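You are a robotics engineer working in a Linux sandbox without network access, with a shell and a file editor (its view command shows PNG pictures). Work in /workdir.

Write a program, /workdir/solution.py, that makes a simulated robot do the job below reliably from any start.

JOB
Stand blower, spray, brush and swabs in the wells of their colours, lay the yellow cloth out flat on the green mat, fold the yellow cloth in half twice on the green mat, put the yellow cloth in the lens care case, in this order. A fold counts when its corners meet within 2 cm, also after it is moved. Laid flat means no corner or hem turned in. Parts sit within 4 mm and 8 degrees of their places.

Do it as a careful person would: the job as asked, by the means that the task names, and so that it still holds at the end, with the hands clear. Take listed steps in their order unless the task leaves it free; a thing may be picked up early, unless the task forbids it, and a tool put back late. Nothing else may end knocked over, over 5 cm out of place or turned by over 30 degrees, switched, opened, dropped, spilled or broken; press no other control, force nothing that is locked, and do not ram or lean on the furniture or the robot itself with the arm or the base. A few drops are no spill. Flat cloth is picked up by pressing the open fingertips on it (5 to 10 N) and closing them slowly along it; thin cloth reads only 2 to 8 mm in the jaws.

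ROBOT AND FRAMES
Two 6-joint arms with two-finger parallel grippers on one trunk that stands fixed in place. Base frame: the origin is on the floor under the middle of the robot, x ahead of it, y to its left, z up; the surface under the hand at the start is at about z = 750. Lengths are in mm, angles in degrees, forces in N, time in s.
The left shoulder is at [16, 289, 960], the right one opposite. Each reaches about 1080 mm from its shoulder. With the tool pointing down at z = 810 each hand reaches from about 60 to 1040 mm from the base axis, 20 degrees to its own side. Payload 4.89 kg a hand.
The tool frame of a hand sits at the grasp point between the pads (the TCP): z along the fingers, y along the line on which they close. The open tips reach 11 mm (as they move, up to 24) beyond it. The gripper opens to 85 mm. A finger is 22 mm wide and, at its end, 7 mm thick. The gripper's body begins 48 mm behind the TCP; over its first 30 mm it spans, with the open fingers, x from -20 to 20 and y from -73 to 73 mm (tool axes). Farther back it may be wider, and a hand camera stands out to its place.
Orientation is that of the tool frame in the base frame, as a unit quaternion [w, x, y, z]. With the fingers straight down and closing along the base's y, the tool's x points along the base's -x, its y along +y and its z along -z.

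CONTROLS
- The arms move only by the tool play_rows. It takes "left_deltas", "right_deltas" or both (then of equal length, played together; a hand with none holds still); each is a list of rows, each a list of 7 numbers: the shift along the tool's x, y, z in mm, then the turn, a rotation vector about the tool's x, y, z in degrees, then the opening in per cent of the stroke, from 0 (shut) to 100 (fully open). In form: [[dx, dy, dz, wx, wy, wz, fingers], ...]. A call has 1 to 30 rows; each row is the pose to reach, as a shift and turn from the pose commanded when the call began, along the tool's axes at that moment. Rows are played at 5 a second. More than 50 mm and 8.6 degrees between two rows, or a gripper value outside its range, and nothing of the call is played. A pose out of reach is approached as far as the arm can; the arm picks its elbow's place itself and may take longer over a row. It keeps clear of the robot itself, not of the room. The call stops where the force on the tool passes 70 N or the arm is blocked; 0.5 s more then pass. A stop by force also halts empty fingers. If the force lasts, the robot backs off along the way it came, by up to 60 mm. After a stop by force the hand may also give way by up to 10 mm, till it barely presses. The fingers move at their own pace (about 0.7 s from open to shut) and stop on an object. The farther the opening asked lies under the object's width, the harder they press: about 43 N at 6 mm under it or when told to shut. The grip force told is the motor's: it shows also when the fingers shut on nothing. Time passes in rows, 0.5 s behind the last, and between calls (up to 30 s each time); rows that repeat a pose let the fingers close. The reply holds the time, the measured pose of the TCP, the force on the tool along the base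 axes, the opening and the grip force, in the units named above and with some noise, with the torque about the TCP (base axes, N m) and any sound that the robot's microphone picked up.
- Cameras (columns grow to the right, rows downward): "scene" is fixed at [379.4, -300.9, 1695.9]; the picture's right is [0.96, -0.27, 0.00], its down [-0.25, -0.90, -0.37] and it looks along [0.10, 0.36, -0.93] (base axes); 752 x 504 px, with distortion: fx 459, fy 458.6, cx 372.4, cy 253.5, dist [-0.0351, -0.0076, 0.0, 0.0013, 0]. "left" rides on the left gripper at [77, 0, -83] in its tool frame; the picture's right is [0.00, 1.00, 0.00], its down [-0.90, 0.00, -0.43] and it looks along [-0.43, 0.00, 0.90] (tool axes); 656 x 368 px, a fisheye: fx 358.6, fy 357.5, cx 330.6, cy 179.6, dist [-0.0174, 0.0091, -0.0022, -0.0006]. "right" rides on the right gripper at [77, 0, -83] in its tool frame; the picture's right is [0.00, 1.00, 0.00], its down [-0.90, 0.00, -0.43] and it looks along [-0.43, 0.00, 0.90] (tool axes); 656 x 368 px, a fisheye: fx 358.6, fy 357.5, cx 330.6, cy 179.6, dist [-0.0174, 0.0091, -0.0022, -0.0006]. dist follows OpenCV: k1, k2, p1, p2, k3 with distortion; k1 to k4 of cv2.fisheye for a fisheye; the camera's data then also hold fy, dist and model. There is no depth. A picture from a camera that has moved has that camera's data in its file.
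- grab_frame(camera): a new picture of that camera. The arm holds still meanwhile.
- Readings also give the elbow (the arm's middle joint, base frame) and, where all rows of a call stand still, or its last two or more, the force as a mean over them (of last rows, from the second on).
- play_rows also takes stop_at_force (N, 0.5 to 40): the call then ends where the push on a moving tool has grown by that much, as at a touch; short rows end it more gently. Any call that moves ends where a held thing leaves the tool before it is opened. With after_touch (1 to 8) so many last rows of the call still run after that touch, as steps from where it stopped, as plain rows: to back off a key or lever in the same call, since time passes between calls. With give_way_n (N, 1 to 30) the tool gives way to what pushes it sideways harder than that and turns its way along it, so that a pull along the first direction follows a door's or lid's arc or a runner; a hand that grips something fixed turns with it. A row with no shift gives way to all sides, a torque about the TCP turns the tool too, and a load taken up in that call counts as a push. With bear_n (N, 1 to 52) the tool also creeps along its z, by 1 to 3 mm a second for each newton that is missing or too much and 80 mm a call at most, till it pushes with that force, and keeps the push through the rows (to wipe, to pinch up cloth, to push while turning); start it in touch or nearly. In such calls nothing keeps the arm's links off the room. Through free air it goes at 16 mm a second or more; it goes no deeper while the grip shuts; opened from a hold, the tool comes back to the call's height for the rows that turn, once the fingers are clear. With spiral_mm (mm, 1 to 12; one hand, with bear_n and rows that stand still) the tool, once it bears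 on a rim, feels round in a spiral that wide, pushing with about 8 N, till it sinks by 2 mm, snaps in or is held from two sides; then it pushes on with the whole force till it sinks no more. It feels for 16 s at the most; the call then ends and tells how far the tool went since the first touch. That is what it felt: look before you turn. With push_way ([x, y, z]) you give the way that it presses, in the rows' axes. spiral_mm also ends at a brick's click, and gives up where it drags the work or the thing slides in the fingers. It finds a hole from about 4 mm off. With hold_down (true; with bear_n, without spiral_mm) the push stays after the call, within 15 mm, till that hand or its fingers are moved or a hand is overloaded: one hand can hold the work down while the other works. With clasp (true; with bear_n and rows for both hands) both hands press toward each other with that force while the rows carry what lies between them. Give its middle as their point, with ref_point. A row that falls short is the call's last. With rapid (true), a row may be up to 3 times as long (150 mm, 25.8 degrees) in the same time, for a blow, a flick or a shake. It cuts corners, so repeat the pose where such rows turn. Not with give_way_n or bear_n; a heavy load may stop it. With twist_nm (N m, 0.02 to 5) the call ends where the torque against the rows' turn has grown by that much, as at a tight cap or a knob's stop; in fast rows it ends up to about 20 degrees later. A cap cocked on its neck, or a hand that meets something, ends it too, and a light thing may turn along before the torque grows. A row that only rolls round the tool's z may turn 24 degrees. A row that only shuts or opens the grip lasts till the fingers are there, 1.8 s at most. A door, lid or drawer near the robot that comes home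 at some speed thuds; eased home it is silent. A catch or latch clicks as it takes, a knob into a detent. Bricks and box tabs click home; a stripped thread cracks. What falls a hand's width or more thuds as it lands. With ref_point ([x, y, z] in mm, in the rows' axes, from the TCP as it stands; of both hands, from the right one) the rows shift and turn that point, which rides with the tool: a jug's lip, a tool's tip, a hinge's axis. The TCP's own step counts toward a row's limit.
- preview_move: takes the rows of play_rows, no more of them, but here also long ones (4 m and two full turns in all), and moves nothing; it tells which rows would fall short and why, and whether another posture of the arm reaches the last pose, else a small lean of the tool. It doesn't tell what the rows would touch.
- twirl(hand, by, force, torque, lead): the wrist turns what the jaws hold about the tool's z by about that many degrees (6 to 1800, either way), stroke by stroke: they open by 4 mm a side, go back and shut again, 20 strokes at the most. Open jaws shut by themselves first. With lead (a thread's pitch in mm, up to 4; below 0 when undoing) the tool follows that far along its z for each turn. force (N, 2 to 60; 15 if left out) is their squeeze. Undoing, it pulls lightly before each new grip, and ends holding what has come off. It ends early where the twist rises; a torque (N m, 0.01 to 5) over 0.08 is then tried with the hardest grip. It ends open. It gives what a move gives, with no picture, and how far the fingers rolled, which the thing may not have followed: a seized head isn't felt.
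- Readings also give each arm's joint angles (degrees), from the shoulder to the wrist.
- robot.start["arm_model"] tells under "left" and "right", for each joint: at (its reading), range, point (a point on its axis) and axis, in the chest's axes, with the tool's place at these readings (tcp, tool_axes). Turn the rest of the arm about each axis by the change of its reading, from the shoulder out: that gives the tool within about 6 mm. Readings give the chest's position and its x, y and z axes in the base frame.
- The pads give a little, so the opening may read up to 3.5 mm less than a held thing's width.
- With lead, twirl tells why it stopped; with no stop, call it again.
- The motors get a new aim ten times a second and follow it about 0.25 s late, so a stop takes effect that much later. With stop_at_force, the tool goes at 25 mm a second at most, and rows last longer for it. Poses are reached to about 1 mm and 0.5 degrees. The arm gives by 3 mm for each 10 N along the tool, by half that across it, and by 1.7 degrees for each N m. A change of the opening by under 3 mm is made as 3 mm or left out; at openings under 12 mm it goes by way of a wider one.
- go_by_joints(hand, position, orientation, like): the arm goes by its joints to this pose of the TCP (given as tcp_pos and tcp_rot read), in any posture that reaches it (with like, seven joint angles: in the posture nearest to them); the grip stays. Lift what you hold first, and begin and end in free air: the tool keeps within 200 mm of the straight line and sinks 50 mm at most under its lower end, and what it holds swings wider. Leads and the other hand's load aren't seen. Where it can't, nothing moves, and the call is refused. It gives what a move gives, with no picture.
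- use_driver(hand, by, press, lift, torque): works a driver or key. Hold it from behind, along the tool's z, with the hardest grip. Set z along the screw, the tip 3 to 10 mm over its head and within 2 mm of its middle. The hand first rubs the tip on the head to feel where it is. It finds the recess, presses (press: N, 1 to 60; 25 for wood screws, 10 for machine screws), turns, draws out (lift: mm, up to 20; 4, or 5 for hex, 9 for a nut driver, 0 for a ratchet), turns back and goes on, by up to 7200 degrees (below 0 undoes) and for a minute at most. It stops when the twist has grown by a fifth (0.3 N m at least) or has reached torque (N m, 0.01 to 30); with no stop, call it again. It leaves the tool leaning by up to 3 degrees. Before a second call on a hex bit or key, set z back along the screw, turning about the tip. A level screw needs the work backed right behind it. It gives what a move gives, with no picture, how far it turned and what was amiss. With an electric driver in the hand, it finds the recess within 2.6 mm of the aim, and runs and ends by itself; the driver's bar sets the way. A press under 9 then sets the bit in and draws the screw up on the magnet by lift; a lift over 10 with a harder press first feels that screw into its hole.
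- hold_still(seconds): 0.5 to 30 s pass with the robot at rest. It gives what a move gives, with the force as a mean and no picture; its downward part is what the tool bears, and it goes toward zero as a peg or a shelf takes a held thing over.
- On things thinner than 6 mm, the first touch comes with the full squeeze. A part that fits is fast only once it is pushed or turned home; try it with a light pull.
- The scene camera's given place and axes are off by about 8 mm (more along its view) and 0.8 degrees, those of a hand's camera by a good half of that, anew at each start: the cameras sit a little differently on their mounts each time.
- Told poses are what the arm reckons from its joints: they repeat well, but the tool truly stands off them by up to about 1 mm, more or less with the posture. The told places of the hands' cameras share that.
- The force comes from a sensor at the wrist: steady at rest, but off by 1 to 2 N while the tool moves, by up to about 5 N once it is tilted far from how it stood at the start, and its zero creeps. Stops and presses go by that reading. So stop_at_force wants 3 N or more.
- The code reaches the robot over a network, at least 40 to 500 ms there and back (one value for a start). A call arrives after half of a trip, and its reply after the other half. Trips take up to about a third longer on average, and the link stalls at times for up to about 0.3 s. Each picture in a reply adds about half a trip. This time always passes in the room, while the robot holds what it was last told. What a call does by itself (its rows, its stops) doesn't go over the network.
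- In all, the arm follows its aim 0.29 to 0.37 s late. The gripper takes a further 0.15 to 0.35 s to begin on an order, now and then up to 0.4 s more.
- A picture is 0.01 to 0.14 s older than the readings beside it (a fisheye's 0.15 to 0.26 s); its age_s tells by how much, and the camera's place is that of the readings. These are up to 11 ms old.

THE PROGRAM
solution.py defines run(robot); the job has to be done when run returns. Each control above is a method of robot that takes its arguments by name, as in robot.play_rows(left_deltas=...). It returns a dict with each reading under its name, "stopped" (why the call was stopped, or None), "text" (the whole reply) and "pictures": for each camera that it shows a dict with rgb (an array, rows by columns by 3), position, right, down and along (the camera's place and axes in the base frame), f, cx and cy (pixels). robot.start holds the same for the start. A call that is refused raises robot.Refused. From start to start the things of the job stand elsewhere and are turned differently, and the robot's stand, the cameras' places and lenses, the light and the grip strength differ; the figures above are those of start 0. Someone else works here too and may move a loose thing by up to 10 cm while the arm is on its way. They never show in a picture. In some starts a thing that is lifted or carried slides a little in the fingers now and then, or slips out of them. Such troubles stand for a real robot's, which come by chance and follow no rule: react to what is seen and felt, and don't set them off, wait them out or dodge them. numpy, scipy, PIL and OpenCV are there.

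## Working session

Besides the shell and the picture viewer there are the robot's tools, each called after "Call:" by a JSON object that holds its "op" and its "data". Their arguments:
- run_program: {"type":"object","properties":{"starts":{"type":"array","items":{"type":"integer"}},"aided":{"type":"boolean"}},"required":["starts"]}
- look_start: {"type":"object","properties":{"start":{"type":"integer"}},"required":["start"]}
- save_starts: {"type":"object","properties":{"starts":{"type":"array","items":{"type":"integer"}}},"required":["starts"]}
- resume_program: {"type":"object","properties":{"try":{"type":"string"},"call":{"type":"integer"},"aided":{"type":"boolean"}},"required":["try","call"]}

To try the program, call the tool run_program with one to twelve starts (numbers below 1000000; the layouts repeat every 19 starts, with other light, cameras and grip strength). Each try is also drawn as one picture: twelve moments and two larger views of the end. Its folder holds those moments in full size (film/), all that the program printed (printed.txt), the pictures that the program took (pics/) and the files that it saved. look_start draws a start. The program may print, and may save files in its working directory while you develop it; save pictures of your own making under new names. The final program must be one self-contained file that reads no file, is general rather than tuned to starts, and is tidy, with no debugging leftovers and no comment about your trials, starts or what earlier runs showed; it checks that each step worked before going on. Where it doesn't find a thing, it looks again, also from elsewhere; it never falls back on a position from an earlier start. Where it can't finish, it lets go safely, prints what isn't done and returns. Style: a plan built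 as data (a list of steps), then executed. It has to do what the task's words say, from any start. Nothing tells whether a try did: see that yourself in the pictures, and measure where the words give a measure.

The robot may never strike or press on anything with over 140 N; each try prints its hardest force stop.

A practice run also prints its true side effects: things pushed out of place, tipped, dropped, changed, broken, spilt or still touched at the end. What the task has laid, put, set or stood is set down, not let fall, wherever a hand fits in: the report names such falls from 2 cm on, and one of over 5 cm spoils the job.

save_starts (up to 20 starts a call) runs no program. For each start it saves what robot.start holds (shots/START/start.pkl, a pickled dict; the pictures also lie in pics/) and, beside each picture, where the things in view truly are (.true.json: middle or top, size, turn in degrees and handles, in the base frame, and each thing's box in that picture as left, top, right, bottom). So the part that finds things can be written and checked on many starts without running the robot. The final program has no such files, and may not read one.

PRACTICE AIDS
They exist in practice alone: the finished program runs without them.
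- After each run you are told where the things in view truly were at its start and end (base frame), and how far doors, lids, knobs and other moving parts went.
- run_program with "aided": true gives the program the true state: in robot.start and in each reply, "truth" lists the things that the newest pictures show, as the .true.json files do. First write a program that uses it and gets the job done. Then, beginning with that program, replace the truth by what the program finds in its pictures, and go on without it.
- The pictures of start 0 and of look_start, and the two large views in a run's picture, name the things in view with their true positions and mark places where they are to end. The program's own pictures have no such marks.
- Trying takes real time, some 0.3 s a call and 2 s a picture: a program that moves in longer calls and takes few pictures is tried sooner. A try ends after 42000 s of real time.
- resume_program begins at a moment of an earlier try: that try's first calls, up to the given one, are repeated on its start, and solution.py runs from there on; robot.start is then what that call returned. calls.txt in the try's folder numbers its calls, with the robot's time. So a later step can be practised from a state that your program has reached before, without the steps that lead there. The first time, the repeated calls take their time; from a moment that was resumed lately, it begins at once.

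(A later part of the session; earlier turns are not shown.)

View /tmp/m.jpg

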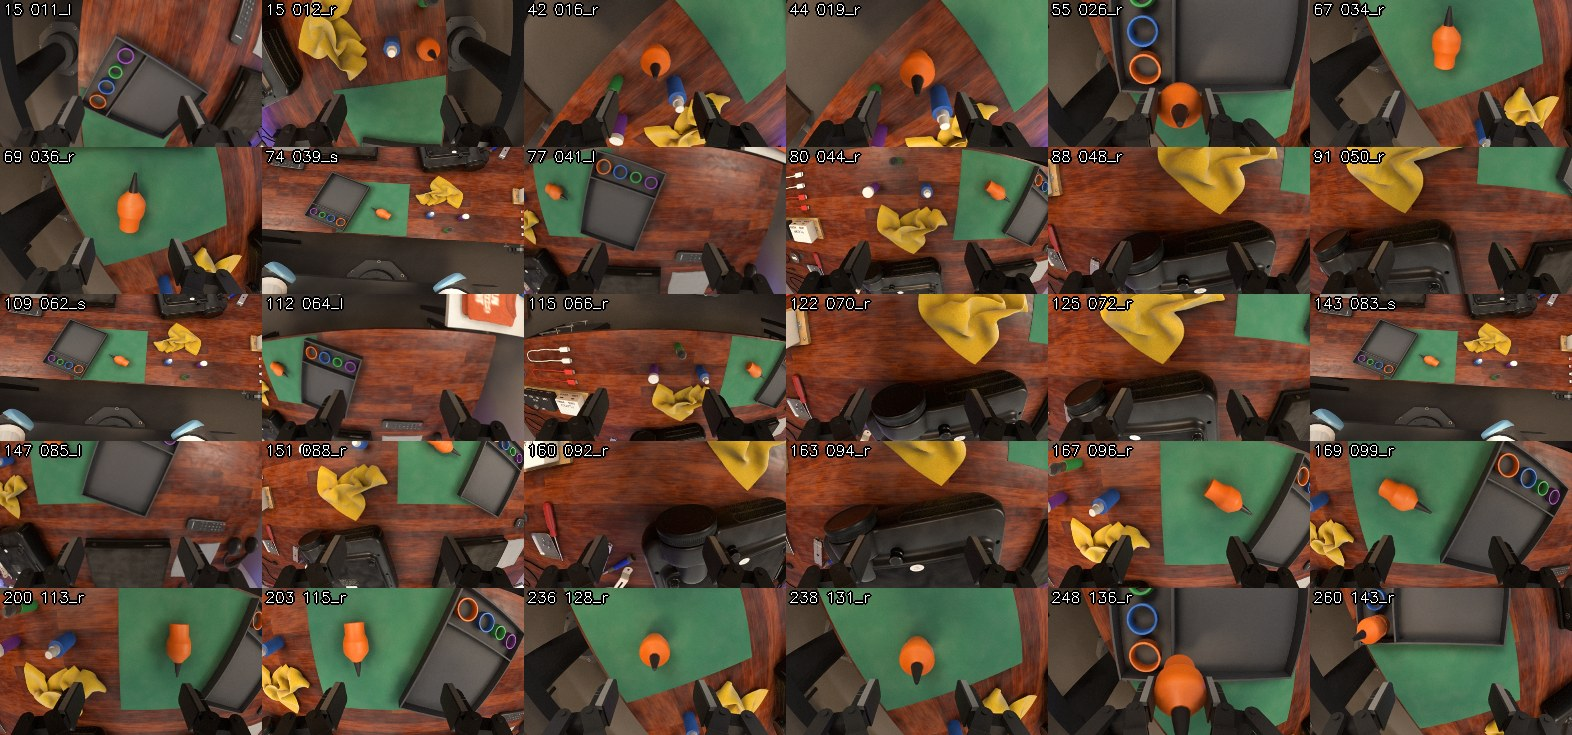

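```bash
cd /workdir/dev; ls src; wc -l src/*; cat src/40_items.py
```

```text
10_camera.py
20_vision.py
30_motion.py
40_items.py
50_cloth.py
90_main.py
   218 src/10_camera.py
   543 src/20_vision.py
   185 src/30_motion.py
   663 src/40_items.py
   722 src/50_cloth.py
    65 src/90_main.py
  2396 total


# ---------------------------------------------------------------- the work place

CLEAR_Z = 905.0     # a hand's grasp point at this height passes over everything on the table
ITEM_TRIES = 8
TIME_LIMIT = 1150.0


class Bench:
    """The robot and what is known of the things before it."""

    def __init__(self, robot):
        self.rig = Rig(robot)
        self.mat = None
        self.case = None
        self.case_home = None
        self.case_drift = np.zeros(3)   # how far the case was shifted and turned as the items went in
        self.loose = {}     # item name -> where it stands on the table
        self.stood = []     # the items in their wells
        self.heap = np.zeros((0, 2))
        self.cloth = None
        self.ridge = 0      # which hem of the cloth was held last: 1 the far one, -1 the near one
        self.own_corners = []   # where the corners of the folded cloth lie
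        self.busy = None    # the hand that carries something
        self.leeway = 0.0   # by how much the folded cloth may be larger than a neat one
        self.outlooks = itertools.cycle([(0, 280), (-110, 400), (110, 170)])

    def now(self):
        return self.rig.readings['time_s']

    def mind_time(self, needed=0.0):
        if self.now() + needed > TIME_LIMIT:
            raise Trouble('it takes too long')

    def on_mat(self, x, y):
        return self.mat.middle + turned([x, y], self.mat.angle)

    def idle_gap(self, hand):
        return self.rig.aim[hand].gap if hand == self.busy else OPEN

    def rest_pose(self, hand):
        return Pose(np.array([340.0, OUTWARD[hand] * 520, 1030.0]), 0.0, self.idle_gap(hand))

    def park(self, *hands):
        rig = self.rig
        away = [hand for hand in hands if norm(rig.aim[hand].pos - self.rest_pose(hand).pos) > 10]
        if away:
            rig.move({hand: rig.over(hand, self.rest_pose(hand), CLEAR_Z) for hand in away})

    def within_reach(self, hand, pose):
        """A pose, drawn toward the shoulder as far as needed."""
        for _ in range(40):
            if self.rig.reaches(hand, pose):
                break
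            pose = pose._replace(pos=pose.pos + at(unit(heading(self.rig.shoulder[hand] - pose.pos)), 0) * 10)
        return pose

    def look(self, hand, pose):
        pose = pose._replace(gap=self.idle_gap(hand))
        self.rig.go(hand, *self.rig.over(hand, pose, CLEAR_Z), hold=2)
        return self.rig.view(hand)

    def look_at(self, hand, xy, height, yaw=0.0):
        """A view with a place in the middle of the part of the picture that the fingers leave free."""
        return self.look(hand, self.within_reach(hand, camera_over(xy, height, yaw, 0.3 * (height - TABLE_Z))))

    def overview(self):
        """Views of the whole work place, from the scene camera and from both hands, each time from elsewhere."""
        ahead, aside = next(self.outlooks)
        self.park(*HANDS)
        return [self.rig.view('scene'), *[self.look_at(hand, self.on_mat(ahead, OUTWARD[hand] * aside), 1150) for hand in HANDS]]


def survey(bench):
    """Finds the mat, measures how the cameras sit, then finds the case, the items and the cloth."""
    rig = bench.rig
    start_views = [View(picture) for picture in rig.robot.start['pictures'].values()]
    bench.park(*HANDS)
    shots = [('scene', rig.picture('scene'))]
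    ahead = np.array([600.0, 0.0])
    mat = find_mat([View(shots[0][1])], ahead, 500) or find_mat(start_views, ahead, 500)
    for hand in HANDS:
        if mat is None:
            mat = find_mat([bench.look_at(hand, ahead + [0, OUTWARD[hand] * 100], 1250)], ahead, 500)
            bench.park(hand)
    if mat is None:
        raise Trouble('the green mat is not in sight')
    bench.mat = mat
    for yaw, height, back in ((80, 1010, 90), (0, 1100, 130), (-80, 1050, 110)):
        rig.move({hand: [camera_over(bench.on_mat(-40, OUTWARD[hand] * 240), height, OUTWARD[hand] * yaw, back)]
                  for hand in HANDS}, hold=2)
        shots += [(hand, rig.picture(hand)) for hand in HANDS]
    rig.mounts = fit_mounts(shots, mat.middle)
    note('mounts', rig.mounts)
    views = [View(picture, rig.mounts[name]) for name, picture in shots]
    bench.mat = find_mat(views, mat.middle, 300) or mat
    bench.case = find_case(views[:1] + views[1::2], bench.on_mat(0, 250), 300)
    if bench.case is None:
        locate_case(bench, 'left')
    take_stock(bench, views[:1] + views[2::2], bench.on_mat(0, -280), 300)


def take_stock(bench, views, near, half):
    """Notes where the loose items and the cloth are."""
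    for item in ITEMS:
        if item not in bench.stood:
            place = find_item(views, item, near, half, exclude=lambda xy: in_case(bench, xy))
            if place is not None:
                bench.loose[item.name] = place
    plan = Plan(views[0], near, half, TABLE_Z + 15, 10.0)
    bench.heap = plan.xy[largest_patch(is_colour(plan.rgb, 'yellow'))]


def in_case(bench, xy):
    return box_distance(xy, bench.case.middle, CASE_SIZE, bench.case.angle) < 8


def locate_case(bench, hand, view=None):
    """Finds the case again: in a given view, then from above, then from everywhere."""
    near = bench.case.middle if bench.case else bench.on_mat(0, 250)
    case = view and find_case([view], near, 130)
    case = case or find_case([bench.look_at(hand, near, 1100)], near, 200)
    case = case or find_case(bench.overview(), bench.on_mat(0, 200), 450)
    if not case:
        raise Trouble('the lens care case is not in sight')
    bench.case = case
    return case


# ---------------------------------------------------------------- standing the items

def obstacles(bench, but=None):
    """Places, radii and top heights of what stands about."""
    things = [(bench.loose[i.name], i.width / 2, TABLE_Z + item_height(i))
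              for i in ITEMS if i.name in bench.loose and i is not but]
    things += [(on_case(bench.case, i.well), i.width / 2, CASE_FLOOR_Z + item_height(i)) for i in bench.stood]
    return things


def hand_clearance(bench, xy, yaw, but=None):
    """The room between a low hand (fingers, knuckles and camera) and the things that stand about."""
    room = [min(box_distance(place, xy, (34, 136), yaw), box_distance(place, xy - unit(yaw) * 70, (50, 40), yaw) + 25) - radius
            for place, radius, _ in obstacles(bench, but)]
    return min(room, default=100.0)


# Balls round the gripper and its camera, in the tool's axes: x, y, z, radius.
HAND_BALLS = np.array([(0, 25, -10, 14), (0, -25, -10, 14), (0, 48, -58, 24), (0, -48, -58, 24),
                       (0, 0, -105, 48), (0, 0, -165, 48), (77, 0, -92, 32)], float)


def hand_room(bench, pose):
    """The room between a hand in any pose and the things that stand about."""
    balls = pose.pos + rotation(pose).apply(HAND_BALLS[:, :3])
    rooms = [np.hypot(np.maximum(norm(balls[:, :2] - place) - radius, 0), np.maximum(balls[:, 2] - top, 0)) - HAND_BALLS[:, 3]
             for place, radius, top in obstacles(bench)]
    return np.min(rooms, initial=100.0)


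def grasp_yaw(bench, hand, item, place, liked):
    def merit(yaw):
        tips = place + np.outer([-1, 1], unit(yaw + 90)) * (item.width / 2 + 16)
        cloth = min(norm(bench.heap[:, None] - tips).min(initial=30.0), 30)
        return min(hand_clearance(bench, place, yaw, item), 25) + 0.4 * cloth - 0.02 * abs(yaw - liked)
    return max(bench.rig.bearing(hand, place) + np.arange(-140, 141, 10), key=merit)


def carry_path(bench, item, start, goal):
    """Poses that take an item from one pose to another, as low as the things on the way allow."""
    count = int(max(norm(goal.pos[:2] - start.pos[:2]) / 15, 1)) + 1
    poses = [between(start, goal, share) for share in np.linspace(0, 1, count + 1)]
    xy = np.array([pose.pos[:2] for pose in poses])
    foot = np.full(len(xy), MAT_Z + 12)
    foot[box_distance(xy, bench.case.middle, CASE_SIZE, bench.case.angle) < 45] = CASE_TOP_Z + 14
    if len(bench.heap):
        foot[norm(xy[:, None] - bench.heap).min(axis=1) < item.width / 2 + 12] = TABLE_Z + 70
    for place, radius, top in obstacles(bench, item):
        for k, pose in enumerate(poses):
            if norm(xy[k] - place) < radius + item.width / 2 + 8 or \
                    box_distance(place, xy[k], (30, item.width + 24), pose.yaw) < radius + 4:
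                foot[k] = max(foot[k], top + 10)
            elif box_distance(place, xy[k], (40, 140), pose.yaw) < radius + 6:
                foot[k] = max(foot[k], top - item.grip_height - 5)
    foot = ndimage.maximum_filter1d(foot, 3)
    foot = np.max(foot - 15 * np.abs(np.arange(len(xy))[:, None] - np.arange(len(xy))), axis=1)
    lifted = [pose._replace(pos=at(pose.pos, z + item.grip_height)) for pose, z in zip(poses, foot)]
    bends = [k for k in range(len(xy)) if k in (0, len(xy) - 1) or abs(foot[k - 1] - 2 * foot[k] + foot[k + 1]) > 1]
    return [lifted[k] for k in bends] + [goal]


def holds(rig, hand, item):
    return -4.5 < rig.width(hand) - item.width < 7


def backed(pose, length):
    """A pose drawn back along its fingers."""
    return pose._replace(pos=pose.pos - rotation(pose).apply([0, 0, length]))


def seize(bench, hand, item, grip):
    """Goes on to a grip and shuts the fingers on an item; False if they meet something or miss it."""
    rig = bench.rig
    if not rig.go(hand, grip, step=5, stop_at_force=5):
        rig.go(hand, grip._replace(gap=item.width + 6), grip._replace(gap=item.width - 7), hold=1)
        if holds(rig, hand, item):
            bench.loose.pop(item.name, None)
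            bench.busy = hand
            return True
    rig.go(hand, rig.changed(hand, gap=grip.gap), backed(grip, 70))
    return False


def let_go(bench, hand, item):
    """Opens the fingers round an item and draws them clear of it."""
    rig, bench.busy = bench.rig, None
    loose = rig.changed(hand, gap=min(item.width + 24, 60))
    rig.go(hand, loose, hold=2)
    rig.go(hand, backed(loose, item_height(item) - item.grip_height + 35), step=15)


def put_down(bench, hand, item):
    """Lowers the held item till it touches, and lets go."""
    bench.rig.go(hand, bench.rig.changed(hand, -45), step=4, stop_at_force=4)
    let_go(bench, hand, item)


def set_down(bench, hand, item):
    """Stands the held item on a free place of the mat; it may hang lower in the fingers than it was taken."""
    rig, place = bench.rig, free_spot(bench, item)
    above = rig.changed(hand, pos=at(place, MAT_Z + item.grip_height + 10))
    rig.go(hand, *[pose._replace(pos=pose.pos + 25 * UP) for pose in carry_path(bench, item, rig.aim[hand], above)], step=30)
    put_down(bench, hand, item)
    bench.loose[item.name] = place


def room_at(bench, item, xy):
    """How far a place is from the other things."""
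    return min(*[norm(xy - place) - radius for place, radius, _ in obstacles(bench, item)],
               box_distance(xy, bench.case.middle, CASE_SIZE, bench.case.angle) + 20,
               norm(bench.heap - xy).min(initial=200.0) + 20)


def mat_places(bench):
    return [bench.on_mat(x - 10, y - 20) for x, y in grid((80, 20), (100, 20))]


def free_spot(bench, item):
    """A place on the mat, clear of other things, that both hands reach."""
    places = [xy for xy in mat_places(bench) if all(bench.rig.reaches(h, Pose(at(xy, CLEAR_Z), 0.0, OPEN), 25) for h in HANDS)]
    return max(places, key=lambda xy: min(room_at(bench, item, xy), 95) - 0.05 * norm(xy - bench.on_mat(-40, -60)))


def nearest_hand(bench, xy):
    return min(HANDS, key=lambda hand: norm(xy - bench.rig.shoulder[hand][:2]))


def tug_cloth_off(bench, hand, item):
    """Draws the cloth a little away from an item that it touches."""
    rig, place = bench.rig, bench.loose[item.name]
    view = bench.look(hand, camera_over(place, 1030, rig.yaws(hand, place, heading(bench.heap.mean(axis=0) - place), 360)[0], 12))
    plan = Plan(view, place, 150, TABLE_Z + 25, 2.0)
    yellow = ndimage.binary_opening(is_colour(plan.rgb, 'yellow'), np.ones((3, 3)))
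    note('cloth gap', norm(plan.xy[yellow] - place).min(initial=99.0) - item.width / 2)
    if norm(plan.xy[yellow] - place).min(initial=99.0) > item.width / 2 + 8:
        return
    inner = plan.xy[ndimage.binary_erosion(yellow, iterations=7)]
    for xy in sorted(inner, key=lambda xy: abs(norm(xy - place) - 55))[:400:10]:
        end = xy + unit(heading(bench.heap.mean(axis=0) - place)) * 45
        for yaw in rig.yaws(hand, xy, heading(place - xy), 45):
            if all(hand_clearance(bench, p, yaw) > 12 and rig.reaches(hand, Pose(at(p, CLEAR_Z), yaw, 0.0)) for p in (xy, end)):
                if pinch(rig, {hand: Pose(at(xy, CLEAR_Z), yaw, 40.0)}):
                    rig.go(hand, rig.changed(hand, pos=at(end, rig.aim[hand].pos[2] + 10)), step=8)
                    release(rig, [hand], 44)
                return


def pick_item(bench, hand, item, liked_yaw):
    """Takes an upright item from the table; False if it is not standing where it was last seen, or is missed."""
    rig = bench.rig
    gap = item.width + 24
    if norm(bench.heap - bench.loose[item.name]).min(initial=99.0) < item.width / 2 + 25:
        tug_cloth_off(bench, hand, item)
    place, height = bench.loose[item.name], CLEAR_Z
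    for _ in range(5):
        yaw = grasp_yaw(bench, hand, item, place, liked_yaw) if height == CLEAR_Z else rig.aim[hand].yaw
        pose = Pose(at(place, height), yaw, gap)
        if not rig.reaches(hand, pose):
            return False
        rig.go(hand, *(rig.over(hand, pose, CLEAR_Z) if height == CLEAR_Z else [pose]), hold=2)
        view = rig.view(hand)
        seen = find_item([view], item, place, 130, exclude=lambda xy: in_case(bench, xy))
        if seen is None or norm(seen - place) < 15 and not stands_at(view, item, at(seen, TABLE_Z), bench.case, 8):
            break
        shift, place = norm(seen - place), seen
        bench.loose[item.name] = place
        if height < CLEAR_Z and shift < 4:
            rig.go(hand, pose._replace(pos=at(place, height)))
            if seize(bench, hand, item, rig.changed(hand, pos=at(place, TABLE_Z + item.grip_height))):
                return True
            break
        height = CLEAR_Z if shift > 15 else TABLE_Z + item_height(item) + tip_reach(gap) + 8
    del bench.loose[item.name]
    return False


def well_poses(bench, hand, item):
    """Where the hand holds an item to look at its well, and where the item then stands in it."""
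    well = on_case(bench.case, item.well)
    for yaw in (*bench.rig.yaws(hand, well, bench.case.angle + 180, 360), *bench.rig.yaws(hand, well, bench.case.angle, 360)):
        across = unit(bench.case.angle + 90)
        looking = Pose(at(well - 45 * across, CASE_TOP_Z + 18 + item.grip_height), yaw, item.width - 7)
        seated = looking._replace(pos=at(well, CASE_FLOOR_Z + item.grip_height))
< truncated lines 328-401 >
...     takers = [hand for hand in HANDS[::-1] if rig.reaches(hand, above, 20)]
            if not takers:
                raise Trouble(f'the {item.name} is out of reach')
            hand = next((h for h in takers if well_poses(bench, h, item)), takers[0])
            bench.park(other(hand))
            poses = well_poses(bench, hand, item)
            if (pick_item(bench, hand, item, poses[0].yaw if poses else rig.aim[hand].yaw)
                    and put_in_well(bench, hand, item, 0.06 * min(attempt, 4))):
                before, stands = bench.case, stands_in_well(bench, hand, item)
                bench.case_drift += at(bench.case.middle - before.middle, wrap(bench.case.angle - before.angle))
                if stands:
                    bench.stood.append(item)
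                    return
        except (Slipped, Blocked) as mishap:
            note('MISHAP', mishap)
            bench.loose.pop(item.name, None)
            clear_hands(bench)
    raise Trouble(f'the {item.name} does not stand in its well')


def check_items(bench):
    """Stands again what no longer stands properly in its well."""
    bench.park('right')
    row = on_case(bench.case, (0, -60))
    view = bench.look('left', bench.within_reach('left', camera_over(row, 1080, bench.rig.yaws('left', row, bench.case.angle)[0], 80)))
    case = locate_case(bench, 'left', view)
    for item in list(bench.stood):
        if not stands_at(view, item, at(on_case(case, item.well), CASE_FLOOR_Z), case, 6.5):
            bench.park('right')
            if not stands_in_well(bench, 'left', item):
                bench.stood.remove(item)
                stand_item(bench, item)


def clear_hands(bench):
    """After a mishap: opens the hands where they are and draws them back, up and apart."""
    rig, bench.busy = bench.rig, None
    for hand in HANDS:
        rig.sync(hand)
        for move in (lambda: rig.changed(hand, gap=min(rig.width(hand) + 30, OPEN)), lambda: backed(rig.aim[hand], 40),
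                     lambda: rig.changed(hand, pos=rig.aim[hand].pos + [0, OUTWARD[hand] * 25, 60])):
            with contextlib.suppress(Slipped, Blocked):
                rig.go(hand, move(), step=20, hold=1)


# ---------------------------------------------------------------- fallen items

def sight_item(bench, item, near=None):
    """How an item lies or stands, from two close views of each patch of its colour in turn."""
    if near is None:
        views = bench.overview()
        bench.case = find_case(views, bench.case.middle, 130) or bench.case
        places = paint_places(views, item, bench.case, bench.mat.middle)
        upright = find_item(views[::2], item, bench.on_mat(0, -280), 300, exclude=lambda xy: in_case(bench, xy))
        places = places if upright is None else [upright, *[xy for xy in places if norm(xy - upright) > 45]]
    for place in [near] if near is not None else places[:5]:
        hand = nearest_hand(bench, place)
        if bench.rig.reaches(hand, Pose(at(place, CLEAR_Z), 0.0, OPEN)):
            bench.park(other(hand))
            sight = fit_item([bench.look_at(hand, place + [0, side], 1000) for side in (-75, 75)], item, place, bench.case)
            if sight:
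                return sight
    return None if near is None else sight_item(bench, item)


def ground_under(bench, sight):
    """The level above which fingers stay round an item: the mat, the case's floor or, if it lies on them, the case's walls."""
    body = sight.foot + 32 * sight.axis
    if not in_case(bench, body[:2]):
        return MAT_Z
    return CASE_TOP_Z - 1 if body[2] > CASE_TOP_Z + 3 else CASE_FLOOR_Z + 2


def grip_on(bench, item, sight, yaw, lean):
    """The pose that has the fingertips round an item's body, leaning toward its foot and clear of the ground."""
    pose = Pose(None, yaw, item.width + 20, -unit(heading(sight.axis)) * lean)
    way = rotation(pose).apply([0, 0, 1])
    tips = sight.foot + sight.axis * (item.grip_height - 23) + way * 13 * norm(np.cross(way, sight.axis))
    lowest = ground_under(bench, sight) + 2 + 11 * unit(lean)[1]
    return pose._replace(pos=tips - way * (max(lowest - tips[2], 0) / -way[2] + 23))


def erecting(bench, hand, item, sight):
    """The grip on a lying item, the pose in which it then stands on the same spot, and the room for both; or None."""
    xy, way, tilt = (sight.foot + 30 * sight.axis)[:2], heading(sight.axis), tilt_of(sight.axis)
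    for yaw in bench.rig.yaws(hand, xy, way, 360):
        grip = grip_on(bench, item, sight, yaw, min(tilt - 35, 55))
        stand = grip._replace(lean=grip.lean + unit(way) * tilt)
        foot = (rotation(stand) * rotation(grip).inv()).apply(sight.foot - grip.pos)
        stand = stand._replace(pos=at(xy, MAT_Z + 12) - foot, gap=item.width - 7)
        if all(bench.rig.reaches(hand, pose._replace(pos=at(pose.pos, z)), 25) for pose in (grip, stand) for z in (780, CLEAR_Z)):
            swept = xy + np.outer(np.linspace(-150, 120, 10), unit(way))
            beyond = box_distance(swept, bench.on_mat(-100, 0), MAT_SIZE + [200, 60], bench.mat.angle).max()
            return grip, stand, min(*(room_at(bench, item, p) - 75 for p in swept), -beyond)
    return None


def finger_rooms(bench, grip):
    """How far the ways of the left and the right finger of an upright hand are from the case's walls and wells."""
    rims = [np.linspace(a, b, 100) for a, b in CASE_WALLS] + [item.well + item.well_radius * CIRCLE for item in ITEMS]
    reach = grip.gap / 2 + 10
    return [box_distance(on_case(bench.case, np.concatenate(rims)), grip.pos[:2] + unit(grip.yaw + side) * reach / 2,
                         (22, reach), grip.yaw).min() for side in (90, -90)]


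def roll_aside(bench, hand, item, sight, way):
    """Rolls a lying item along a heading, in two strokes of the fingertips; tells the place."""
    rig, body = bench.rig, sight.foot + 35 * sight.axis
    top = standing(Pose(None, rig.yaws(hand, body, way)[0], 14.0), body[:2] + unit(way) * 2, body[2] + item.width / 2)
    for length in (18, 34):
        rig.go(hand, *rig.over(hand, backed(top, 12), rig.aim[hand].pos[2]))
        rig.go(hand, backed(top, -8), step=3, stop_at_force=3)
        rig.go(hand, rig.changed(hand, pos=rig.aim[hand].pos + at(unit(way) * length, 0)), step=4, hold=1, bear_n=3)
        rig.go(hand, rig.changed(hand, 40), step=20)
    return body[:2] + unit(way) * 25


def fetch(bench, item, sight):
    """Lays a lying item where there is room to stand it up, or rolls it to where it can be taken; tells the place."""
    rig, way = bench.rig, heading(sight.axis)
    options = []
    for hand, xy, goal in itertools.product(HANDS, mat_places(bench)[::3], range(-135, 136, 45)):
        plan = erecting(bench, hand, item, Sight(at(xy - 30 * unit(goal), MAT_Z + item.width / 2), at(unit(goal), 0)))
        for yaw in rig.yaws(hand, sight.foot, way) if plan else []:
            grip = grip_on(bench, item, sight, yaw, 0)
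            laid = Pose(at(xy, grip.pos[2] + 8), yaw + wrap(goal - way), item.width - 7)
            if all(rig.reaches(hand, pose._replace(pos=at(pose.pos, CLEAR_Z))) for pose in (grip, laid)):
                options.append((min(plan[2], 25) + min(hand_clearance(bench, grip.pos[:2], yaw, item), 10)
                                - 0.03 * abs(laid.yaw - yaw) - 0.02 * norm(laid.pos - grip.pos), hand, grip, laid))
    if not options:
        raise Trouble(f'the {item.name} lies out of reach')
    _, hand, grip, laid = max(options, key=lambda option: option[0])
    bench.park(other(hand))
    rig.go(hand, *rig.over(hand, backed(grip, 45), CLEAR_Z))
    left, right = finger_rooms(bench, grip)
    note('rooms', left, right)
    if min(left, right) < 1 and tip_of(grip)[2] < CASE_TOP_Z - 1 or not seize(bench, hand, item, grip):
        return roll_aside(bench, hand, item, sight, grip.yaw + (90 if left > right else -90))
    way_there = np.linspace(grip.pos[:2], laid.pos[:2], 12)
    crowded = any(norm(way_there - place).min() < radius + 85 for place, radius, _ in obstacles(bench, item))
    rig.go(hand, *rig.over(hand, laid, CLEAR_Z if crowded else grip.pos[2] + 42), step=25)
    rig.go(hand, rig.changed(hand, -45), step=3, stop_at_force=4)
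    let_go(bench, hand, item)
    return laid.pos[:2]


def set_upright(bench, item):
    """Finds an item that is lost, has fallen or sits askew, and stands it on the mat; False if that fails."""
    rig, near = bench.rig, None
    for fetched in range(4):
        sight = sight_item(bench, item, near)
        if sight is None:
            return False
        xy, tilt = sight.foot[:2], tilt_of(sight.axis)
        note('SIGHT', sight, tilt)
        if tilt < 12 and not in_case(bench, xy):
            bench.loose[item.name] = xy
            return True
        if tilt < 50:
            hand = nearest_hand(bench, xy)
            bench.park(other(hand))
            grip = grip_on(bench, item, sight, grasp_yaw(bench, hand, item, xy, rig.yaws(hand, xy, bench.case.angle)[0]), tilt)
            rig.go(hand, *rig.over(hand, backed(grip, 65), CLEAR_Z))
            if not seize(bench, hand, item, grip):
                return False
            rig.go(hand, backed(rig.aim[hand], 30), backed(rig.aim[hand], 40)._replace(lean=(0.0, 0.0)), step=10)
            set_down(bench, hand, item)
            return True
        plans = [(hand, *plan) for hand in HANDS if (plan := erecting(bench, hand, item, sight))]
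        hand, grip, stand, room = max(plans, key=lambda plan: plan[3], default=(None, None, None, -np.inf))
        if room > -25 * min(fetched, 2) and not in_case(bench, xy):
            bench.park(other(hand))
            rig.go(hand, *rig.over(hand, backed(grip, 45), CLEAR_Z))
            if not seize(bench, hand, item, grip):
                return False
            rig.go(hand, rig.changed(hand, 22), stand._replace(pos=stand.pos + 8 * UP), stand, step=15)
            put_down(bench, hand, item)
            bench.loose[item.name] = (sight.foot + 30 * sight.axis)[:2]
            return True
        near = fetch(bench, item, sight)
    return False


# ---------------------------------------------------------------- making room on the mat

WORK_SIZE = MAT_SIZE + [40, -10]


def free_table(views, case, near):
    """A map of how far each place is from anything that lies on the table, the case apart."""
    plans = [Plan(view, near, 420, TABLE_Z, 3.0) for view in views]
    bare = np.any([is_colour(p.rgb, name) & p.seen for p in plans for name in ('dull wood', 'shiny wood', 'green')], axis=0)
    bare |= box_distance(plans[0].xy, case.middle, CASE_SIZE, case.angle) < 18
    return plans[0], ndimage.distance_transform_edt(~ndimage.binary_opening(~bare, np.ones((4, 4)))) * 3.0


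def case_rim(case):
    return np.concatenate([on_case(case, np.linspace(a, b, 40)) for a, b in CASE_WALLS[:4]])


def in_the_way(mat, case):
    """How far the case reaches into the room that the cloth needs, or its items into that of a hand's camera."""
    wells = on_case(case, [item.well for item in ITEMS])
    return max(0, *(-box_distance(points, mat.middle, WORK_SIZE + [0, 2 * more], mat.angle).min()
                    for points, more in ((case_rim(case), 0), (wells, 78))))


def place_aside(mat, case, views):
    """Where the case is least in the way; it gets there ahead or back first, then to the side, past what lies about."""
    plan, room = free_table(views, case, case.middle + [0, 60])
    rim = case_rim(case)
    from_edge = turned(rim - mat.middle, -mat.angle)[:, 0] + MAT_SIZE[0] / 2

    def cost(shift):
        tight = sum(max(18 - plan.read(room, rim[from_edge + shift[0] > 50] + shift * [1, share]).min(), 0)
                    for share in np.linspace(0, 1, 6))
        overhang = max(min(from_edge.min(), 0) - from_edge.min() - shift[0], 0)
        return norm(shift) + 6 * in_the_way(mat, Spot(case.middle + shift, case.angle)) + 30 * (tight + overhang)

    return Spot(case.middle + min(grid((70, 10), (110, 5)) + [-30, 110], key=cost), case.angle)


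def slide_case(bench, goal):
    """Takes the case by a wall of its tray and slides it to a place."""
    rig, hand = bench.rig, 'left'
    bench.park(other(hand))
    for attempt in range(5):
        case = locate_case(bench, hand)
        miss, turn = norm(goal.middle - case.middle), wrap(goal.angle - case.angle)
        if miss < 12 + 4 * attempt and abs(turn) < 6 + 3 * attempt:
            return
        grips = []
        for local, along in (((0, -136), 0), ((-98.5, -45), 90), ((98.5, -45), 90)):
            xy = on_case(case, local)
            for yaw in rig.yaws(hand, xy, case.angle + along):
                pose = Pose(at(xy, CASE_TOP_Z + 6), yaw, 24.0)
                end = Pose(at(on_case(goal, local), CASE_TOP_Z + 12), yaw + turn, 0.0)
                if all(rig.reaches(hand, p._replace(pos=at(p.pos, CLEAR_Z))) for p in (pose, end)):
                    crowding = max(24 - norm(bench.cloth.outline - xy).min(), 0) if bench.cloth else 0
                    grips.append((min(hand_clearance(bench, xy, yaw), 50) - 0.3 * xy[1] - 0.05 * abs(yaw) - 10 * crowding, pose, end))
        if not grips or attempt == 4:
            break
        _, pose, end = max(grips, key=lambda grip: grip[0])
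        with contextlib.suppress(Slipped, Blocked):
            rig.go(hand, *rig.over(hand, backed(pose, 26), CLEAR_Z))
            if not rig.go(hand, pose, step=5, stop_at_force=6):
                rig.go(hand, pose._replace(gap=0.0), hold=1)
                if rig.width(hand) > 0.4:
                    rig.go(hand, rig.changed(hand, 6), hold=2)
                    inner, outer = sorted((rig.aim[hand], end), key=lambda p: p.pos[1])
                    bend = outer._replace(pos=np.array([outer.pos[0], *inner.pos[1:]]))
                    if not rig.go(hand, bend, end, step=5, stop_at_force=6 + 3 * attempt):
                        rig.go(hand, rig.changed(hand, -5), step=2)
        rig.go(hand, rig.changed(hand, gap=24.0))
        rig.go(hand, rig.changed(hand, 40))
    raise Trouble('the case could not be slid')


def make_room(bench):
    """Slides the case off the part of the mat that the cloth needs."""
    bench.park('right')
    view = bench.look_at('left', bench.case.middle + [30, 60], 1150)
    case = locate_case(bench, 'left', view)
    hinders, shift, turn = in_the_way(bench.mat, case) > 15, bench.case_drift[:2], bench.case_drift[2]
    if hinders or norm(shift) > 25 or abs(turn) > 15:
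        bench.case_home, bench.case_drift = bench.case_home or Spot(case.middle - shift, case.angle - turn), np.zeros(3)
    if hinders:
        views = [view, bench.look_at('left', case.middle + [60, 140], 1120, -70), bench.rig.view('scene')]
        goal = place_aside(bench.mat, case, views)
        note('shift', goal.middle - case.middle)
        slide_case(bench, goal)


def case_back(bench):
    if bench.case_home is not None:
        slide_case(bench, bench.case_home)
        bench.case_home = None
```

```bash
cd /workdir/dev; cat /tmp/r46.py; echo ------; cat mk.sh; echo -----; grep -n "TIME_LIMIT" src/*; echo; sed -n 1,200p src/9*.py
```

```text
import sys; sys.path.insert(0,'/workdir/dev')
import json,glob,re,os,cv2,numpy as np
from lib import *
RUN=os.environ.get('RUN','046')
def calls(st): return [(int(a),float(b),c) for a,b,c in re.findall(r'(\d+) ([\d.]+) s (\w+)',open(f'/workdir/runs/{RUN}_start{st}/calls.txt').read())]
def events(st): return [(float(a),b,c) for a,b,c in re.findall(r'(\d+) s, (\w+): (.*)',open(f'/workdir/runs/{RUN}_start{st}/printed.txt').read())]
def timed(st):
    fs=[f for f in sorted(glob.glob(f'/workdir/runs/{RUN}_start{st}/pics/*.png'),key=lambda f:int(os.path.basename(f).split('_')[0])) if not os.path.basename(f).startswith('000')]
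    return list(zip([t for n,t,c in calls(st) if c=='grab_frame'],fs))
def pics(st,t0,t1): return [f for t,f in timed(st) if t0<t<=t1+.6]
def pic(f):
    d=json.load(open(f[:-3]+'json')); d={k:np.array(v) if isinstance(v,list) else v for k,v in d.items()}; d['rgb']=cv2.imread(f)[...,::-1].copy(); return d
def mounts(st):
    p=f'/tmp/mounts_{RUN}_{st}.pkl'
    if not os.path.exists(p):
        fs=[f for f in sorted(glob.glob(f'/workdir/runs/{RUN}_start{st}/pics/0*.png')) if not os.path.basename(f).startswith('000')][:7]
        shots=[(f.split('_')[-1][:-4],pic(f)) for f in fs]; mat=find_mat([View(shots[0][1])],np.array([600.,0]),500)
        m=fit_mounts(shots,mat.middle); mat=find_mat([View(p_,m[n]) for n,p_ in shots],mat.middle,300); pickle.dump((m,tuple(mat)),open(p,'wb'))
    m,mat=pickle.load(open(p,'rb')); return m,Spot(*mat)
def view(f,gap=85.):
    st=int(re.search(r'start(\d+)',f)[1]); return View(pic(f),mounts(st)[0][f.split('_')[-1][:-4]],gap)
def tag(f): return re.search(r'start(\d+)',f)[1]+'/'+os.path.basename(f)[:5]
def label(im,t): cv2.putText(im,t,(3,14),0,.48,(0,0,0),3); cv2.putText(im,t,(3,14),0,.48,(255,255,255),1); return im
def montage(tiles,cols,out='/tmp/m.jpg'):
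    tiles=list(tiles)
    while len(tiles)%cols: tiles.append(tiles[0]*0)
    cv2.imwrite(out,np.vstack([np.hstack(tiles[i:i+cols]) for i in range(0,len(tiles),cols)])[...,::-1],[1,88])
def around_cloth(f,size=300,half=110):
    im=pic(f)['rgb']; m=largest_patch(is_colour(im,'yellow')); ys,xs=np.nonzero(m)
    if not len(xs): return np.zeros((size,size,3),np.uint8)
    h=int(max(np.ptp(xs),np.ptp(ys))/2+14); cx,cy=(xs.min()+xs.max())//2,(ys.min()+ys.max())//2
    im=np.pad(im,((400,400),(400,400),(0,0)))[cy+400-h:cy+400+h,cx+400-h:cx+400+h]
    return label(cv2.resize(im,(size,size),interpolation=cv2.INTER_CUBIC),tag(f))
STARTS=sorted(int(d.split('start')[1]) for d in glob.glob(f'/workdir/runs/{RUN}_start*'))
------
#!/bin/bash
cd /workdir/dev; cat src/*.py devhooks.py > lib.py
if [ $# -gt 0 ]; then cat lib.py "$@" > ../solution.py; fi
-----
src/40_items.py:7:TIME_LIMIT = 1150.0
src/40_items.py:33:        if self.now() + needed > TIME_LIMIT:



# ---------------------------------------------------------------- the plan

# again: the step to go back to when this one finds the cloth out of shape.
Step = namedtuple('Step', 'name action again', defaults=[None])
MAKE_ROOM = 'make room on the mat'
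PLAN = [
    Step('look over the table', survey),
    *[Step(f'stand the {item.name} in its well', functools.partial(stand_item, item=item)) for item in ITEMS],
    Step(MAKE_ROOM, make_room),
    Step('check the items before the cloth', check_items),
    Step('lay the cloth out flat', lay_flat, MAKE_ROOM),
    Step('fold the cloth in half', fold_once, MAKE_ROOM),
    Step('fold the cloth in half again', fold_again, MAKE_ROOM),
    Step('put the cloth in the case', pack, MAKE_ROOM),
    Step('put the case back in its place', case_back),
    Step('check the items', check_items),
    Step('check the cloth', check_packed, MAKE_ROOM),
]
SETBACKS = 9
LAYING_OUT = 170.0     # the seconds that it takes at least to lay folded cloth out anew


def recover(bench, mishap, setbacks):
    """Frees the hands for another attempt; each further one is judged a little more mildly."""
    if not isinstance(mishap, Spoiled):
        give_up_hold(bench)
    if setbacks > SETBACKS:
        raise Trouble('it has gone wrong too often')
    bench.mind_time(LAYING_OUT)
    bench.leeway = min(max(setbacks - 2, 0), 3)


def execute(bench, plan):
    """Does the steps in their order and tells the names of those that are not done."""
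    names, refused = [step.name for step in plan], bench.rig.robot.Refused
    index, setbacks = 0, itertools.count(1)
    try:
        while index < len(plan):
            step = plan[index]
            try:
                step.action(bench)
                print(f'{bench.now():.0f} s, done: {step.name}')
                note('DONE', step.name); save_state(bench, str(index))
                index += 1
            except (Spoiled, Slipped, Blocked, refused) as mishap:
                note('SETBACK', step.name, repr(mishap), traceback.format_exc()[-400:])
                print(f'{bench.now():.0f} s, setback: {step.name}: {mishap}')
                recover(bench, mishap, next(setbacks))
                index = names.index(step.again or step.name)
    except (Trouble, refused) as trouble:
        print(f'Cannot {names[index]}: {trouble}')
    return names[index:]


def run(robot):
    bench = Bench(robot)
    undone = execute(bench, PLAN)
    with contextlib.suppress(Trouble, Slipped, Blocked, robot.Refused):
        if undone:
            give_up_hold(bench)
            case_back(bench)
        bench.park(*HANDS)
    print('Not done: ' + '; '.join(undone) if undone else 'The job is done.')
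```

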